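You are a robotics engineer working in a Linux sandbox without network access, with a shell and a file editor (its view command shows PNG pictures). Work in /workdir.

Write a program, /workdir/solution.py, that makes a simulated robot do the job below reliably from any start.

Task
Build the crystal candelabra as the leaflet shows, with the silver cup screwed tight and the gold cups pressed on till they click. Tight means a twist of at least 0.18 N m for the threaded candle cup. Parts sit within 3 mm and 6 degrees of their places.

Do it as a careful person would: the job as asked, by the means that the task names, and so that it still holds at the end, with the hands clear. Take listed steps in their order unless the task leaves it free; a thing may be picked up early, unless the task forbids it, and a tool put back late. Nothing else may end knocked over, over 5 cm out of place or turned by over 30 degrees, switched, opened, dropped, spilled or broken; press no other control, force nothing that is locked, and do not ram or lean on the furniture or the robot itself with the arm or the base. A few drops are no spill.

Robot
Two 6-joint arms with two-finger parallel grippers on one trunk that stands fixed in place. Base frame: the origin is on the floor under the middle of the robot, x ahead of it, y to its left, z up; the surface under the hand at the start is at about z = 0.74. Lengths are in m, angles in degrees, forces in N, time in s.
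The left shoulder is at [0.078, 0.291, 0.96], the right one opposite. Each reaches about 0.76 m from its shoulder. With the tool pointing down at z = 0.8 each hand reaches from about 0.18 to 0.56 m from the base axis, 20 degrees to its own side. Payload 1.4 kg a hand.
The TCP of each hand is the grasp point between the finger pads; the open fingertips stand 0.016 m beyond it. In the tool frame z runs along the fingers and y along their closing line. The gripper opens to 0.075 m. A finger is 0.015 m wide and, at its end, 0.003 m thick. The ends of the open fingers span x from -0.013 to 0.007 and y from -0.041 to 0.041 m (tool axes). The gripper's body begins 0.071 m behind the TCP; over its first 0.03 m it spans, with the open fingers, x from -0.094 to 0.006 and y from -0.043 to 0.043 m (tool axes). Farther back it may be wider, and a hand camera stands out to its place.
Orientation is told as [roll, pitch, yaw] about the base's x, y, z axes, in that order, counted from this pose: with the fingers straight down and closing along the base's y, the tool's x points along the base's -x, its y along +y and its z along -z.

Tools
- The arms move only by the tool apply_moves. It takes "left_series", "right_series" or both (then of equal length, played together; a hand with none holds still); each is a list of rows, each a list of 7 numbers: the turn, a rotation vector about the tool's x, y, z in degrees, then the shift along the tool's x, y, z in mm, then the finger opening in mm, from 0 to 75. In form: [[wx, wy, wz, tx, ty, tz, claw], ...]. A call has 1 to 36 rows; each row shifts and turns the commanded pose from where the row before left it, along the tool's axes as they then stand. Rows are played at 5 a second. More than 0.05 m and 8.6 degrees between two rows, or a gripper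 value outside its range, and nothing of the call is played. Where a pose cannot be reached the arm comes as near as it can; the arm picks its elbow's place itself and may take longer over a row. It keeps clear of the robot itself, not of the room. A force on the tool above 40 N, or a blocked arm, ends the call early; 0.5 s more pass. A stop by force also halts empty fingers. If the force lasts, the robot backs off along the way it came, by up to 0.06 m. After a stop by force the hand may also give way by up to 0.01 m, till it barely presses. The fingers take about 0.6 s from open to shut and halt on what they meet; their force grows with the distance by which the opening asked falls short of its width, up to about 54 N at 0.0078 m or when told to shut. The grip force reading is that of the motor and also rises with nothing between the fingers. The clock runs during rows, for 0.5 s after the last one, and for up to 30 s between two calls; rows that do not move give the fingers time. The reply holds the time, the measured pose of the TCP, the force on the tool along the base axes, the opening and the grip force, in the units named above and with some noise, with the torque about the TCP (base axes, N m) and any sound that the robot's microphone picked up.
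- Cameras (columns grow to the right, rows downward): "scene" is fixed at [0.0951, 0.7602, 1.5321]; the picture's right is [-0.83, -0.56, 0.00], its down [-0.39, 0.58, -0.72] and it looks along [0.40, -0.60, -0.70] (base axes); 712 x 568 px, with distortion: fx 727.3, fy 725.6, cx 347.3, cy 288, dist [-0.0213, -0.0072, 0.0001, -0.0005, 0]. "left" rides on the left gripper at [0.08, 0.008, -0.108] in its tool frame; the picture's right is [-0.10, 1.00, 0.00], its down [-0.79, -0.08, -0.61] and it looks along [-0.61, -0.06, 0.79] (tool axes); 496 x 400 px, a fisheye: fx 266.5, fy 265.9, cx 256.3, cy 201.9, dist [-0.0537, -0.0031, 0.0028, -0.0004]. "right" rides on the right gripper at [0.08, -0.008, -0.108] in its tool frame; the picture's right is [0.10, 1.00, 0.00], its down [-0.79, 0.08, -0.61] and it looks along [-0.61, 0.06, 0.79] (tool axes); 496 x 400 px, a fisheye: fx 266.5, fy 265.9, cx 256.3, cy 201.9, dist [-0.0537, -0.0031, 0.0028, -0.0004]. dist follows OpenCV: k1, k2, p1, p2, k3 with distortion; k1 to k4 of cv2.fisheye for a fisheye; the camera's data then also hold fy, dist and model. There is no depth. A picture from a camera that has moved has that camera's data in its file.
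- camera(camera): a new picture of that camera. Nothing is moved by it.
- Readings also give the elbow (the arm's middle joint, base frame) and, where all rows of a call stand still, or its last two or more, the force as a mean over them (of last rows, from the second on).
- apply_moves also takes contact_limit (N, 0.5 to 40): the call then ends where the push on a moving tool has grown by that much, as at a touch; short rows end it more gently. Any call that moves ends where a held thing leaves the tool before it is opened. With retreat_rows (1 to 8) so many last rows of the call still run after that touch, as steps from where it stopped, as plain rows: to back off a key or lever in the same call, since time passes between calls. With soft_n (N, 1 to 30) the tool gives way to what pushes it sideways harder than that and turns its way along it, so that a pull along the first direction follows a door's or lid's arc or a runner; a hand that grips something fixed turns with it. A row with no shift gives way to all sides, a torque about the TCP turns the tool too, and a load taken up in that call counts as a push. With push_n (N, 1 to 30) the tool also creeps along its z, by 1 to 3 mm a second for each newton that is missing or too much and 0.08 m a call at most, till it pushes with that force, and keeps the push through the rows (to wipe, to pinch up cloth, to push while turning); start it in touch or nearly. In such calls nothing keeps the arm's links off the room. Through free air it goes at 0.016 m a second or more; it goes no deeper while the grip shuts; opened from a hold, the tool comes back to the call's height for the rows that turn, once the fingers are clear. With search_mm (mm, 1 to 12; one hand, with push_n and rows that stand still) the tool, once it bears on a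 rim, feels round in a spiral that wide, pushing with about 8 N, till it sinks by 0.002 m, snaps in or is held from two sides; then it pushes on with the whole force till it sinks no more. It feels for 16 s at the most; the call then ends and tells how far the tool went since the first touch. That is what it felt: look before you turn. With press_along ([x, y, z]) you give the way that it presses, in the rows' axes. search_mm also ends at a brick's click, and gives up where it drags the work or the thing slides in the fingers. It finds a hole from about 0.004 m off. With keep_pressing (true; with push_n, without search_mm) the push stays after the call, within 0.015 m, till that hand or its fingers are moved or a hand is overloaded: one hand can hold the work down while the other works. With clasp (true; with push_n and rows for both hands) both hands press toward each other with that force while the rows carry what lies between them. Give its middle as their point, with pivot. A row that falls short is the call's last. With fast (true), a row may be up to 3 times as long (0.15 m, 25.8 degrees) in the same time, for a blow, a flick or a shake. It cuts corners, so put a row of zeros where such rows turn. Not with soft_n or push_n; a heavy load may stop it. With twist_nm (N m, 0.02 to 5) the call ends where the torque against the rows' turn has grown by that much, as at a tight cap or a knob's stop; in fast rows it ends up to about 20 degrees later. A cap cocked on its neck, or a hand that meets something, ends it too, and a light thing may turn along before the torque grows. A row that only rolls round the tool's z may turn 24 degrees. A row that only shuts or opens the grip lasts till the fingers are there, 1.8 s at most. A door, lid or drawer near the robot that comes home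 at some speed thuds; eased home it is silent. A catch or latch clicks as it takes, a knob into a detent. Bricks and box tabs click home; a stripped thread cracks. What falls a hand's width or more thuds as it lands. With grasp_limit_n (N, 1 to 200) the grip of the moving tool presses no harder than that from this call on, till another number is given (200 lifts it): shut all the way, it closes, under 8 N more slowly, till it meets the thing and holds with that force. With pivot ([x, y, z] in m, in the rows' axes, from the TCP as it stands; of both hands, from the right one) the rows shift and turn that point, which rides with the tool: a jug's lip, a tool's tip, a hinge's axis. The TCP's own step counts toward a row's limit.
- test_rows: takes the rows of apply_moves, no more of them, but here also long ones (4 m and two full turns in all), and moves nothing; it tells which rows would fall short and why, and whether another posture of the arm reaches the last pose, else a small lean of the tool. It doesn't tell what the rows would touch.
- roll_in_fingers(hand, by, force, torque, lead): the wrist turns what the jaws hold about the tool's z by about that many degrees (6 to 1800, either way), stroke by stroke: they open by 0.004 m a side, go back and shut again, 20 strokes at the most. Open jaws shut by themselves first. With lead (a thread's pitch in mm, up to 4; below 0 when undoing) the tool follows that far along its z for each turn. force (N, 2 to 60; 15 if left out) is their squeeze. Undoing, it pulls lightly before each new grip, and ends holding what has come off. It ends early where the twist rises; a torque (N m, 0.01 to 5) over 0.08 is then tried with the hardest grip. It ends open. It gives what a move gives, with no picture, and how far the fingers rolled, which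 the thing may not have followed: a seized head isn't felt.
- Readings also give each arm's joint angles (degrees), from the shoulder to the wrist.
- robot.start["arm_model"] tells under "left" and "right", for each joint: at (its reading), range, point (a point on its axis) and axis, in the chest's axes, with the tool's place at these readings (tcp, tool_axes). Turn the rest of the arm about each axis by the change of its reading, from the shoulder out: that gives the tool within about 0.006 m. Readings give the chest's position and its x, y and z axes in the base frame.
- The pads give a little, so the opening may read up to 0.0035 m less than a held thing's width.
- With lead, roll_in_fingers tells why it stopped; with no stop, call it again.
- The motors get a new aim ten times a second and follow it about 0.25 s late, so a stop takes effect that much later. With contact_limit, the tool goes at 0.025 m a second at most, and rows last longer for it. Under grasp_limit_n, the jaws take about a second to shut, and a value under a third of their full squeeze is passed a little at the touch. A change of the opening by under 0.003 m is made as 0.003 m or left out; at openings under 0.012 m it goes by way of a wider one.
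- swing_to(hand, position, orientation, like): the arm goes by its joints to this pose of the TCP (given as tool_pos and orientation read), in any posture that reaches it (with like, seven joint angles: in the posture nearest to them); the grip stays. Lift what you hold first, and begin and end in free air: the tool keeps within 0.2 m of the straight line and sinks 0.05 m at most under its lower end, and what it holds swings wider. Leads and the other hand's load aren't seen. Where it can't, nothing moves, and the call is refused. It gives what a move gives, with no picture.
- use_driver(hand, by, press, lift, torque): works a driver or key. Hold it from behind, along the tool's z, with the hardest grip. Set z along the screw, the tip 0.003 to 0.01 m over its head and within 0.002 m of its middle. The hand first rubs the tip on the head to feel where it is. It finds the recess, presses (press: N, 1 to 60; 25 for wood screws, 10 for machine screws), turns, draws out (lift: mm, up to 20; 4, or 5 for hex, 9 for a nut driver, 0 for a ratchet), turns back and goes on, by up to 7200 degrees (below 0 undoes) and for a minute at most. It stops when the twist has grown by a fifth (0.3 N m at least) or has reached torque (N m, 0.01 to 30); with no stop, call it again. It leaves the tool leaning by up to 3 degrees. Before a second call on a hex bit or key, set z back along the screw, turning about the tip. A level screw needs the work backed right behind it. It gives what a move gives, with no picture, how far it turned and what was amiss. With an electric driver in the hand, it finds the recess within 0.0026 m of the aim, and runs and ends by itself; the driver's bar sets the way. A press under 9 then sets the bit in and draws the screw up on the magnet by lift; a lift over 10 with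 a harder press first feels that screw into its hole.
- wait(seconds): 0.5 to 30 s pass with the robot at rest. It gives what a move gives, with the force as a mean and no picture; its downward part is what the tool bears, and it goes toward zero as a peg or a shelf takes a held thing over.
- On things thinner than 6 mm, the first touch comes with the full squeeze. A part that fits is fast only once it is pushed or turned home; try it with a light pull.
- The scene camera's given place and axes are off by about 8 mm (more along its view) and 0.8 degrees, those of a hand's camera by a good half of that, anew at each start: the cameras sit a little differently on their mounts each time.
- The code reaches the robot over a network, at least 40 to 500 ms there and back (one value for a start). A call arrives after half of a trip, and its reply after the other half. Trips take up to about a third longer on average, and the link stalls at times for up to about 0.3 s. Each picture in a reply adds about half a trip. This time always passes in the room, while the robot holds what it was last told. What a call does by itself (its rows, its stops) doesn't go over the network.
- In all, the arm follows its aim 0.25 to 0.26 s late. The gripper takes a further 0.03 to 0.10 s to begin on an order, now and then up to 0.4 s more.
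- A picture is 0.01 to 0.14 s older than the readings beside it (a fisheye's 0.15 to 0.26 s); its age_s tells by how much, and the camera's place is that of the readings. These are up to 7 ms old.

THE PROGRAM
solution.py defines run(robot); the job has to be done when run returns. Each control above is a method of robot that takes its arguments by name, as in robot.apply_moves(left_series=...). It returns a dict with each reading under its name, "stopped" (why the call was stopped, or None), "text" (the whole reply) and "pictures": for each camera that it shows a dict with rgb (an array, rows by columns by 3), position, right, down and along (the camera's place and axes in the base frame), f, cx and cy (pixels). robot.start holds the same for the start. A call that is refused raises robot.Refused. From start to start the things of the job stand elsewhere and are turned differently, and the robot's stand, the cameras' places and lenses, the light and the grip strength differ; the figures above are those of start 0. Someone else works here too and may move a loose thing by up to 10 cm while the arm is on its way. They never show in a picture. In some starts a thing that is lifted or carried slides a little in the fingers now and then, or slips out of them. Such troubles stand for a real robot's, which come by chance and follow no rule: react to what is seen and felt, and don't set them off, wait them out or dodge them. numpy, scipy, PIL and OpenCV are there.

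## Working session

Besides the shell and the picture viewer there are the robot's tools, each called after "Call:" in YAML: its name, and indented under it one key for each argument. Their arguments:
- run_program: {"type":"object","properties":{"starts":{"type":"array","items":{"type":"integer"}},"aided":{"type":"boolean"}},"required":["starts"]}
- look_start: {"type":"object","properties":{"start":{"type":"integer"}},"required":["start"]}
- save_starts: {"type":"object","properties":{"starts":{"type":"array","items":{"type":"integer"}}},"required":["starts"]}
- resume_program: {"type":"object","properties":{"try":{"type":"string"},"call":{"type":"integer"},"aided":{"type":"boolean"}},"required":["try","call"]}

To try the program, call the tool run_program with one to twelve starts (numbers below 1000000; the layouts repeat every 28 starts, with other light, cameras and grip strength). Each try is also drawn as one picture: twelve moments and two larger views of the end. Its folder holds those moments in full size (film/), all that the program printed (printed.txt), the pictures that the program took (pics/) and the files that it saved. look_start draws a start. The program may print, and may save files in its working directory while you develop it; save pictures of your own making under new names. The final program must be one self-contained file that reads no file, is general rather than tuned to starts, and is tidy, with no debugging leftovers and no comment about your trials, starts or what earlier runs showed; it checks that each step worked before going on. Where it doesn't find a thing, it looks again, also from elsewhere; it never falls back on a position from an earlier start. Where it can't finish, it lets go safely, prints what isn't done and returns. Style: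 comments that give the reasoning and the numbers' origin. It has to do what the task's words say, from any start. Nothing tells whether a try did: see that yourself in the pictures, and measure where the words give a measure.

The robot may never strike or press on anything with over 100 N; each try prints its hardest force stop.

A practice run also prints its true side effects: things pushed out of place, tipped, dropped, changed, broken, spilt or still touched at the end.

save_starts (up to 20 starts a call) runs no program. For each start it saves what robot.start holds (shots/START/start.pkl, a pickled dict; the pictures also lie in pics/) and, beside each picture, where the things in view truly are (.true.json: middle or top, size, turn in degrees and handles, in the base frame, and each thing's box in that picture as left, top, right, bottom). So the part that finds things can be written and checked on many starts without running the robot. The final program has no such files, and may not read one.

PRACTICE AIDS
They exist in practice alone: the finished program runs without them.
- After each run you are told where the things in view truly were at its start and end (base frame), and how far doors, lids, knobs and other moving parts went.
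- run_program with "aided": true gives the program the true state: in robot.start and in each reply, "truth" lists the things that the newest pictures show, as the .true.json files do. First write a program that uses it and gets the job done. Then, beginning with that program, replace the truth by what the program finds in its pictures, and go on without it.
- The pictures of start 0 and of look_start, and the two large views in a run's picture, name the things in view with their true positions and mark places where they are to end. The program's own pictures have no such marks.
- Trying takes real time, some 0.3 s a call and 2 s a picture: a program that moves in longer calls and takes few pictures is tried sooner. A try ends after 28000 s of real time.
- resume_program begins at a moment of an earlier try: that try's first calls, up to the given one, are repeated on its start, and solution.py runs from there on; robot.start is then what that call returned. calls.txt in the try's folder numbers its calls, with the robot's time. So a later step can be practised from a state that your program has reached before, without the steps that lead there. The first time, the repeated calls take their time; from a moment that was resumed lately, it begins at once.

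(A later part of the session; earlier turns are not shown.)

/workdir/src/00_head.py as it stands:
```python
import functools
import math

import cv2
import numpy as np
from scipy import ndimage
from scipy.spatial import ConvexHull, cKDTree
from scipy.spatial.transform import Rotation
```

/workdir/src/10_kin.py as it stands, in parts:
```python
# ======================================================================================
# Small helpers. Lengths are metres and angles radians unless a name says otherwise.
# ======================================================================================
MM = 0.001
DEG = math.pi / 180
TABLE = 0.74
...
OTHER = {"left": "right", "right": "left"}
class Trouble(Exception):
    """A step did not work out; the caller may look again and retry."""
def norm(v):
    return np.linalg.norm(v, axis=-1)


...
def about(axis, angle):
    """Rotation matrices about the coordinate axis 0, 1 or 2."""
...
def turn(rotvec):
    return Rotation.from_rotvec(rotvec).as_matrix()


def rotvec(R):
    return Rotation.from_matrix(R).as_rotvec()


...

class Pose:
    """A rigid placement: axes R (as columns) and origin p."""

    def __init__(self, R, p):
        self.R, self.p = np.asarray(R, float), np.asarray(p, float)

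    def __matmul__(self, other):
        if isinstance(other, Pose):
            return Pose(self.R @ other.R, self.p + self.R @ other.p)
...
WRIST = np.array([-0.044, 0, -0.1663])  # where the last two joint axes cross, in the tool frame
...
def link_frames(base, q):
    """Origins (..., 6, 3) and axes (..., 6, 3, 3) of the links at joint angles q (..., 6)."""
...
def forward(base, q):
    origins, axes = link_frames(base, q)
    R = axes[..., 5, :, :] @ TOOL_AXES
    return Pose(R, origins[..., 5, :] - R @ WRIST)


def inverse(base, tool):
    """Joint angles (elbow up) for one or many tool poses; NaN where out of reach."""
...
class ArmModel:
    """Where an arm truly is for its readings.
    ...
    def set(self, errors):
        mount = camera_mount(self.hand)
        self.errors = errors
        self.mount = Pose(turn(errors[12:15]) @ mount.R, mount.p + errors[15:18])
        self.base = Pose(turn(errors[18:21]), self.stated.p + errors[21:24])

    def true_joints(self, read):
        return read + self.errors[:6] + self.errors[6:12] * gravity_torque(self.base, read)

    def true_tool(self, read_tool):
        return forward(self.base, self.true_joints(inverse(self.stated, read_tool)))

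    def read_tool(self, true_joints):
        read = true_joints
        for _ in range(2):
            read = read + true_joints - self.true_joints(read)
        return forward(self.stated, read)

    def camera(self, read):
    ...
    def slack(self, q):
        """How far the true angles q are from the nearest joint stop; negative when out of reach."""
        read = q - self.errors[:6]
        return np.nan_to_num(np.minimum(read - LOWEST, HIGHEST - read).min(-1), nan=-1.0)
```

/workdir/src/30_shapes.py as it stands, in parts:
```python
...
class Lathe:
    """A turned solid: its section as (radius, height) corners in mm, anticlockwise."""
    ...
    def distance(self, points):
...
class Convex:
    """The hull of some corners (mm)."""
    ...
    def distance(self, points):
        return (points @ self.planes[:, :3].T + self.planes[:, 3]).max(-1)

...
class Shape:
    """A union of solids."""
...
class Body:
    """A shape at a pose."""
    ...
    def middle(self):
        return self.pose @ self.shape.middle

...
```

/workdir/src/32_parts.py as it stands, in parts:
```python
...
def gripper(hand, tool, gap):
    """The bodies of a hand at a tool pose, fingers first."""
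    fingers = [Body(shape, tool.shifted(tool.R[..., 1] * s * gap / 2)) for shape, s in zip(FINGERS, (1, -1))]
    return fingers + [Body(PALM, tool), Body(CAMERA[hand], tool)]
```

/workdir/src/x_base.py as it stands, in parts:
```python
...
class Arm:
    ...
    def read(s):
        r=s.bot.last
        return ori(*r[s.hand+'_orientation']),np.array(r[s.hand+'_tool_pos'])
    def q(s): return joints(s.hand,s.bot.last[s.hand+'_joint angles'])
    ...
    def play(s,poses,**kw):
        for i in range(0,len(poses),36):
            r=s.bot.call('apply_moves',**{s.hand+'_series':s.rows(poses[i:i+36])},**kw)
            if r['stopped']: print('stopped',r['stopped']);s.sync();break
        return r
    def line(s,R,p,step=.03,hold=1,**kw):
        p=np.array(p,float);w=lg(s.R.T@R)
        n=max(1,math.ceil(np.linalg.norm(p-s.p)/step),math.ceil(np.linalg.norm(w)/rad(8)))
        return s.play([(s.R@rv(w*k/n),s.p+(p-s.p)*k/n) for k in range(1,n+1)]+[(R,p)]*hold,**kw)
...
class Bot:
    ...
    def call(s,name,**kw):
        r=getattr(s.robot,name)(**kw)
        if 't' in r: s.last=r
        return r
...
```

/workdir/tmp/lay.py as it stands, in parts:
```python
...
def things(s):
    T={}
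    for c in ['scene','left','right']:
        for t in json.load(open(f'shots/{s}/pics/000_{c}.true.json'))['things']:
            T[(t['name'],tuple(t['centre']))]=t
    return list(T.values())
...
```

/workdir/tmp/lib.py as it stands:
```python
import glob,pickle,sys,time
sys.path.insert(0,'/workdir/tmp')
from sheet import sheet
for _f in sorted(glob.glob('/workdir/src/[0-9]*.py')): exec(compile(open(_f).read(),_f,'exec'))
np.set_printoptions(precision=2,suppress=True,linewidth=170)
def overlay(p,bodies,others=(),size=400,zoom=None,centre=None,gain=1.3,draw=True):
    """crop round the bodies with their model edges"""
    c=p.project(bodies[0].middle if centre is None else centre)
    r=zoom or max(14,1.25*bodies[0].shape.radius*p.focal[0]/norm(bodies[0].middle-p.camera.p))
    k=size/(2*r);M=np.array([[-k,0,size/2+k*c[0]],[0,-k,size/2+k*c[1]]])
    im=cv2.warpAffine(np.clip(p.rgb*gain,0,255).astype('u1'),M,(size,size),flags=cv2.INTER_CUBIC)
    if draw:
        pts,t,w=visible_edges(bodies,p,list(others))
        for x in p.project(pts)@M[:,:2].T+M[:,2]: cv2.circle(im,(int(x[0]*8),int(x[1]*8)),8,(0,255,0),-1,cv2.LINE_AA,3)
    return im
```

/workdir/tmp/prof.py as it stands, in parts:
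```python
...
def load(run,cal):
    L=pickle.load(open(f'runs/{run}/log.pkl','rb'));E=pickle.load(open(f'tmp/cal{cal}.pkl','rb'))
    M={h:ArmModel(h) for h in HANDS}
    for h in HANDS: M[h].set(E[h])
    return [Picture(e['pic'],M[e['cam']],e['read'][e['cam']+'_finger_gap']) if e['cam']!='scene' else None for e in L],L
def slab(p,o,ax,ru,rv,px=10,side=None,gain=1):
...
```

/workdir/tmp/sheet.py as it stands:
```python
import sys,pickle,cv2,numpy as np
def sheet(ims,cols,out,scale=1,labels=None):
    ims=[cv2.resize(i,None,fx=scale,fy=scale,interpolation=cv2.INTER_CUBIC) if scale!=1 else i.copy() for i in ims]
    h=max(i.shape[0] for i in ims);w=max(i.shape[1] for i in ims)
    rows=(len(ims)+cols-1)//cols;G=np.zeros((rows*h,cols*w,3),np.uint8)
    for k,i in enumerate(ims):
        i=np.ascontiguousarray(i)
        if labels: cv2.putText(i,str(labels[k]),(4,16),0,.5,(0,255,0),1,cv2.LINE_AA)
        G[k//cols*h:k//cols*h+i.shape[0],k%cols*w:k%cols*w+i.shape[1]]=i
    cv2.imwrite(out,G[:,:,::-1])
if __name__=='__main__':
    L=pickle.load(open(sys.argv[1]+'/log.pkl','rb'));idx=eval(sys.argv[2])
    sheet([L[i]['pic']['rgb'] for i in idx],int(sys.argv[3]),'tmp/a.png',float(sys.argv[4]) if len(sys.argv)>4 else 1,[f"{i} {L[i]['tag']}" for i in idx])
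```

View /workdir/tmp/a.png

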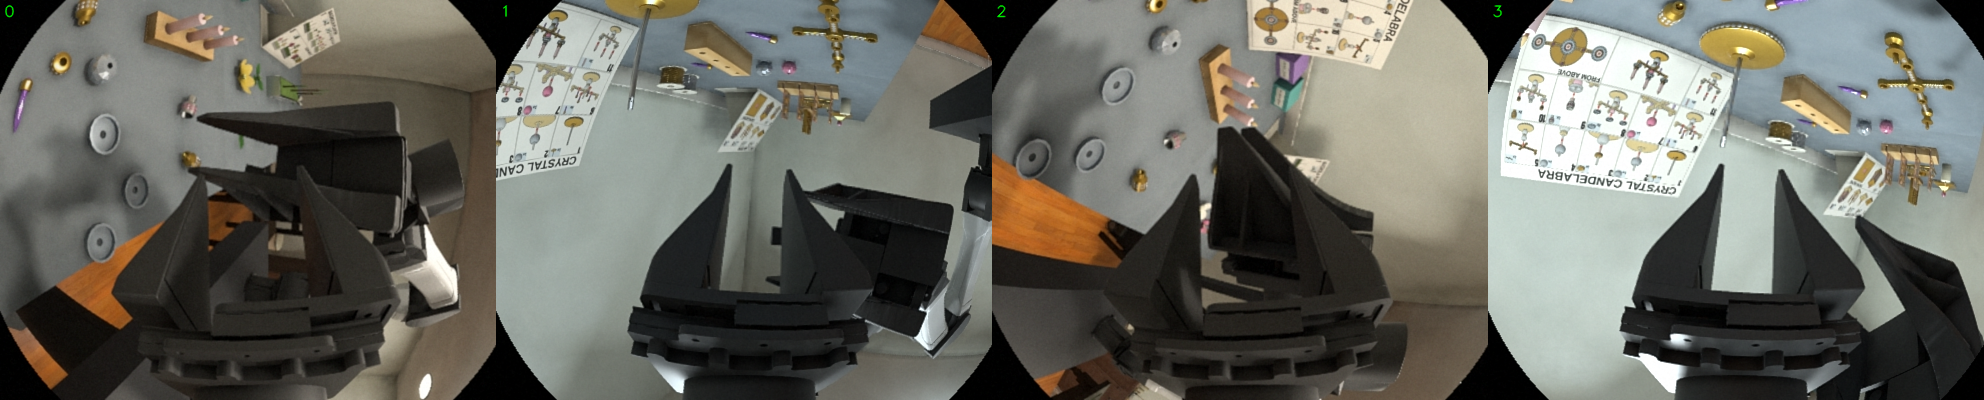

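```bash
cd /workdir
python3 - <<'EOF'
s=open('src/10_kin.py').read()
a=s.index('class Pose:');b=s.index('# ======================================================================================\n# The arms.')
s=s[:a]+'''def apply(R, v):
    return (R @ np.asarray(v, float)[..., None])[..., 0]


class Pose:
    """One rigid placement or a stack of them: axes R (as columns) and origin p."""

    def __init__(self, R, p):
        self.R, self.p = np.asarray(R, float), np.asarray(p, float)

    def __matmul__(self, other):
        if isinstance(other, Pose):
            return Pose(self.R @ other.R, self.p + apply(self.R, other.p))
        return self.p + (np.asarray(other) @ self.R.T if self.R.ndim == 2 else apply(self.R, other))

    def __getitem__(self, index):
        count = np.broadcast_shapes(self.R.shape[:-2], self.p.shape[:-1])
        return Pose(np.broadcast_to(self.R, count + (3, 3))[index], np.broadcast_to(self.p, count + (3,))[index])

    def inv(self):
        back = self.R.swapaxes(-1, -2)
        return Pose(back, -apply(back, self.p))

    def local(self, points):
        return (points - self.p) @ self.R if self.R.ndim == 2 else apply(self.R.swapaxes(-1, -2), points - self.p)

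    def shifted(self, shift):
        return Pose(self.R, self.p + shift)

    def turned(self, R, pivot):
        return Pose(R @ self.R, pivot + apply(R, self.p - pivot))

    def minus(self, other):
        """The turn and the shift (base axes) that lead from the other pose to this one."""
        return np.r_[rotvec(self.R @ other.R.T), self.p - other.p]

    def plus(self, move):
        return Pose(turn(move[..., :3]) @ self.R, self.p + move[..., 3:])

    @property
    def axis(self):
        return self.R[..., 2]


'''+s[b:]
s=s.replace("return Pose(R, origins[..., 5, :] - R @ WRIST)","return Pose(R, origins[..., 5, :] - R @ WRIST)")
s=s.replace('''    def read_tool(self, true_joints):
        read = true_joints
        for _ in range(2):
            read = read + true_joints - self.true_joints(read)
        return forward(self.stated, read)
''','''    def read_joints(self, true):
        read = true
        for _ in range(2):
            read = read + true - self.true_joints(read)
        return read
''').replace('''    def true_tool(self, read_tool):
        return forward(self.base, self.true_joints(inverse(self.stated, read_tool)))

''','')
open('src/10_kin.py','w').write(s)
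s=open('src/00_head.py').read().replace('from scipy.spatial import ConvexHull, cKDTree','from scipy.sparse.csgraph import dijkstra\nfrom scipy.spatial import ConvexHull, cKDTree\nfrom scipy.spatial.distance import cdist')
open('src/00_head.py','w').write(s)
EOF
cat >> src/32_parts.py <<'EOF'

# Generous hulls of the upper arm, the forearm and the wrist, each in its link's axes (mm), and the stand.
LINK_SHAPES = {1: Shape("upper arm", [Convex.box((-40, 40), (-48, 48), (-40, 304))], 15),
               2: Shape("forearm", [Convex([(x + a, y, z + b) for x, z in ((0, 0), (50, 60), (245, 60))
                                            for a in (-36, 36) for b in (-36, 36) for y in (-40, 40)])], 12),
               3: Shape("wrist", [Convex.box((-30, 108), (-36, 36), (-34, 82))], 10)}
STAND = Shape("stand", [Lathe([(0, -220), (65, -220), (65, 45), (0, 45)])], 20)

EOF
cat > src/50_motion.py <<'EOF'

# ======================================================================================
# Keeping clear of things, and moving an arm
# ======================================================================================

class Obstacles:
    """Surface dots to keep clear of, sorted into cells so that most can be ruled out at once."""

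    def __init__(self, dots):
        dots = np.concatenate([[(0, 0, -1.0)], *dots])
        cells, index, self.counts = np.unique(np.floor(dots / (16 * MM)) @ [1, 1e3, 1e6],
                                              return_inverse=True, return_counts=True)
        self.dots, self.firsts = dots[np.argsort(index)], np.cumsum(self.counts) - self.counts
        low, high = np.minimum.reduceat(self.dots, self.firsts), np.maximum.reduceat(self.dots, self.firsts)
        self.centres, self.radii = (low + high) / 2, norm(high - low) / 2

    def gap(self, body, within):
        """The body's distance from the dots at each of its poses, told only up to `within`."""
        poses = body.pose[...]
        gaps = np.full(len(poses.p), within)
        pose, cell = np.nonzero(cdist(poses @ body.shape.middle, self.centres) < self.radii + body.shape.radius + within)
        rough = body.shape.distance(poses[pose].local(self.centres[cell]))
        np.minimum.at(gaps, pose, rough + self.radii[cell])
        near = (rough - self.radii[cell] < gaps[pose]) & (gaps[pose] > 0)
        pose, cell = pose[near], cell[near]
        counts = self.counts[cell]
        dot = np.repeat(self.firsts[cell] - np.cumsum(counts) + counts, counts) + np.arange(counts.sum())
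        pose = np.repeat(pose, counts)
        np.minimum.at(gaps, pose, body.shape.distance(poses[pose].local(self.dots[dot])))
        return gaps


def height(body):
    """How far the body's lowest point is above the table."""
    return body.pose.p[..., 2] + (body.pose.R[..., 2, :] @ body.shape.hull.T).min(-1) - TABLE


def joint_line(a, b, step):
    """Postures from a (left out) to b, so that no part of the arm moves much more than a step between two."""
    count = max(1, math.ceil(norm((b - a) * JOINT_LEVERS) / step))
    return a + (b - a) * (np.arange(1, count + 1) / count)[:, None]


JOINT_LEVERS = np.array([0.5, 0.5, 0.45, 0.25, 0.2, 0.14])  # about how far the hand is from each axis


class Arm:
    """One arm in true coordinates, with the part that it holds."""

    def __init__(self, rig, hand):
        self.rig, self.hand, self.model = rig, hand, ArmModel(hand)
        self.aim, self.claw = self.read, 75 * MM
        self.held = self.grip = None  # the part, and its pose in the tool frame

    @property
    def other(self):
        return self.rig.arms[OTHER[self.hand]]

    def reading(self, name):
        return np.asarray(self.rig.reading[f"{self.hand}_{name}"], float)

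    @property
    def read(self):
        roll, pitch, yaw = self.reading("orientation") * DEG
        return Pose(about(2, yaw) @ about(1, pitch) @ about(0, roll) @ np.diag([-1.0, 1, -1]), self.reading("tool_pos"))

    @property
    def q(self):
        return self.model.true_joints(inverse(self.model.stated, self.read))

    @property
    def tool(self):
        return forward(self.model.base, self.q)

    @property
    def gap(self):
        return float(self.reading("finger_gap"))

    def joints(self, tool):
        return inverse(self.model.base, tool)

    def bodies(self, q=None, gap=None):
        """Fingers, palm, camera and links, now or at the given postures."""
        q = self.q if q is None else q
        origins, axes = link_frames(self.model.base, q)
        links = [Body(shape, Pose(axes[..., k, :, :], origins[..., k, :])) for k, shape in LINK_SHAPES.items()]
        return gripper(self.hand, forward(self.model.base, q), self.gap if gap is None else gap) + links

    def clearance(self, q, obstacles, gap=None, load=None, within=0.03):
        """For each posture, how far the arm and its load (a body in the tool frame) are from table and obstacles."""
        bodies = self.bodies(q, gap)
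        if load:
            bodies.append(Body(load.shape, forward(self.model.base, q) @ load.pose))
        # The trunk and the stands are behind x = 0.14; only the hand could swing into them.
        clear = np.minimum.reduce([height(body) for body in bodies] + [np.full(len(q), within)]
                                  + [body.middle[:, 0] - 0.14 - 0.6 * body.shape.radius for body in bodies[:4]])
        for body in bodies:
            live = np.nonzero(clear > 0)[0]
            clear[live] = np.minimum(clear[live], obstacles.gap(Body(body.shape, body.pose[live]), within))
        return clear

    @property
    def load(self):
        return self.held and Body(self.held.shape, self.grip)

    def route(self, goal, obstacles, margin=18 * MM):
        """A free way to a posture: straight if it can be, else over a roadmap whose legs are checked on demand."""
        ends = np.array([self.q, goal])
        room = 0.8 * self.clearance(ends, obstacles, load=self.load)

        def free(q):
            # Near an end that is itself close to something, the margin is only built up gradually.
            need = (room + 0.1 * cdist(q * JOINT_LEVERS, ends * JOINT_LEVERS)).min(1)
            return self.clearance(q, obstacles, load=self.load, within=margin) >= np.minimum(need, margin)

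        nodes, random = ends, np.random.default_rng(0)
        blocked, known = set(), set()
        for spread in (0, 0.15, 0.3, 0.6):
            if spread:
                more = ends[0] + (ends[1] - ends[0]) * random.uniform(-0.1, 1.1, (150, 1)).clip(0, 1)
                more += random.normal(0, spread, more.shape) - np.array([0, 1, 0, 0, 0, 0]) * spread
                more = more[self.model.slack(more) > 3 * DEG]
                nodes = np.r_[nodes, more[free(more)][:50]]
            cost = cdist(nodes * JOINT_LEVERS, nodes * JOINT_LEVERS) + 0.05
            for _ in range(80):
                for i, k in blocked:
                    cost[i, k] = cost[k, i] = 0
                before, path = dijkstra(cost, indices=1, return_predecessors=True)[1], [0]
                if before[0] < 0:
                    break
                while path[-1] != 1:
                    path.append(before[path[-1]])
                for leg in zip(path, path[1:]):
                    if leg not in known and not free(joint_line(nodes[leg[0]], nodes[leg[1]], 12 * MM)).all():
                        blocked.add(leg)
                        break
                    known.add(leg)
                else:
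                    return nodes[path]
        raise Trouble(f"no free way for the {self.hand} arm")

    def rows(self, aims):
        """Rows that take the commanded pose through these poses."""
        rows = []
        for aim in aims:
            move = np.r_[rotvec(self.aim.R.T @ aim.R) / DEG, self.aim.local(aim.p) / MM]
            rows.append([*move.tolist(), float(np.clip(self.claw / MM, 0, 75))])
            self.aim = aim
        return rows

    def play(self, aims, **options):
        """Command these poses in turn; returns why the move was stopped, if it was."""
        for first in range(0, len(aims), 36):
            stopped = self.rig.call("apply_moves", **{f"{self.hand}_series": self.rows(aims[first:first + 36])}, **options)
            if stopped:
                self.aim = self.read
                return stopped
        return None

    def command(self, q):
        return forward(self.model.stated, self.model.read_joints(q))

    def follow(self, nodes):
        """Travel through these postures, at some two thirds of what a row may do."""
        lag = self.aim.minus(self.read)
        # The commanded pose is only known by adding up rows. It lies about the readings on average.
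        self.aim = self.read.plus(lag * (0.7 if norm(lag[3:]) < 5 * MM and norm(lag[:3]) < 2 * DEG else 0))
        q = np.concatenate([joint_line(a, b, 2 * MM) for a, b in zip(nodes, nodes[1:])])
        dense, aims, last = self.command(q), [], self.aim
        corners = set(np.cumsum([len(joint_line(a, b, 2 * MM)) for a, b in zip(nodes, nodes[1:])]) - 1)
        for k in range(len(q)):
            move = dense[k].minus(last)
            if k in corners or norm(move[:3]) > 7 * DEG or norm(move[3:]) > 35 * MM:
                aims.append(last := dense[k])
        if stopped := self.play(aims + [last], contact_limit=None):
            raise Trouble(f"the {self.hand} arm was {stopped}")

    def glide(self, goal, step=10 * MM, **options):
        """Move the tool straight to a pose, keeping the lead that the command has on it now."""
        start, lag = self.tool, self.aim.minus(self.read)
        move = goal.minus(start)
        count = max(1, math.ceil(norm(move[3:]) / step), math.ceil(norm(move[:3]) / (6 * DEG)))
        q = self.joints(start.plus(move * (np.arange(1, count + 1) / count)[:, None]))
        if self.model.slack(q).min() < -1 * DEG:
            raise Trouble(f"out of reach of the {self.hand} arm")
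        aims = self.command(q).plus(lag)
        return self.play([aims[k] for k in range(count)] + [aims[count - 1]], **options)

    def settle(self, goal, within=1 * MM, tries=3):
        """Work off what friction has left of a move."""
        for _ in range(tries):
            if norm(goal.p - self.tool.p) < within:
                break
            self.glide(goal)

    def set_claw(self, opening, **options):
        self.claw = opening
        return self.play([self.aim], **options)

EOF
sed -i 's/self.play(aims + \[last\], contact_limit=None)/self.play(aims + [last])/' src/50_motion.py
cat > tmp/t.py <<'EOF'
from prof import *
import matplotlib
EOF
python3 - <<'EOF'
import sys;sys.path.insert(0,'/workdir/tmp')
from lay import *
import cv2
# top maps of all layouts
ims=[]
col={'candelabra foot':(200,160,0),'large crystal ball':(120,140,200),'spacer ring':(255,120,0),'cross arm':(255,220,0),'small crystal ball':(255,120,180),'drip dish':(120,220,220),'taper candle':(255,200,200),'crystal drop':(170,60,255)}
from sheet import sheet
for s in range(28):
    im=np.full((200,360,3),40,np.uint8);f=lambda x,y:(int(180-y*300),int(250-x*300))
    for h in(.3,-.3): cv2.circle(im,f(.06,h),int(.42*300),(70,70,70),1)
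    for t in things(s):
        x,y=t['centre'][:2];c=col.get(t['name'],(255,255,255));a=np.radians(t['yaw'])
        if t['name']=='cross arm':
            for l,b in((.133,a),(.07,a+1.57)): cv2.line(im,f(x+l*np.cos(b),y+l*np.sin(b)),f(x-l*np.cos(b),y-l*np.sin(b)),c,3)
        elif t['name']=='crystal drop':
            b=a-1.57;cv2.line(im,f(x+.03*np.cos(b),y+.03*np.sin(b)),f(x-.03*np.cos(b),y-.03*np.sin(b)),c,2);cv2.circle(im,f(x+.025*np.cos(b),y+.025*np.sin(b)),3,c,-1)
        else: cv2.circle(im,f(x,y),int(t['size'][0]*150),c,-1)
    cv2.drawMarker(im,f(.35,0),(0,255,0),0,6);cv2.rectangle(im,(0,0),(359,199),(0,0,0))
    ims.append(im)
sheet(ims,5,'/workdir/tmp/a.png',1,list(range(28)))
EOF
```

```text
(no output)
```

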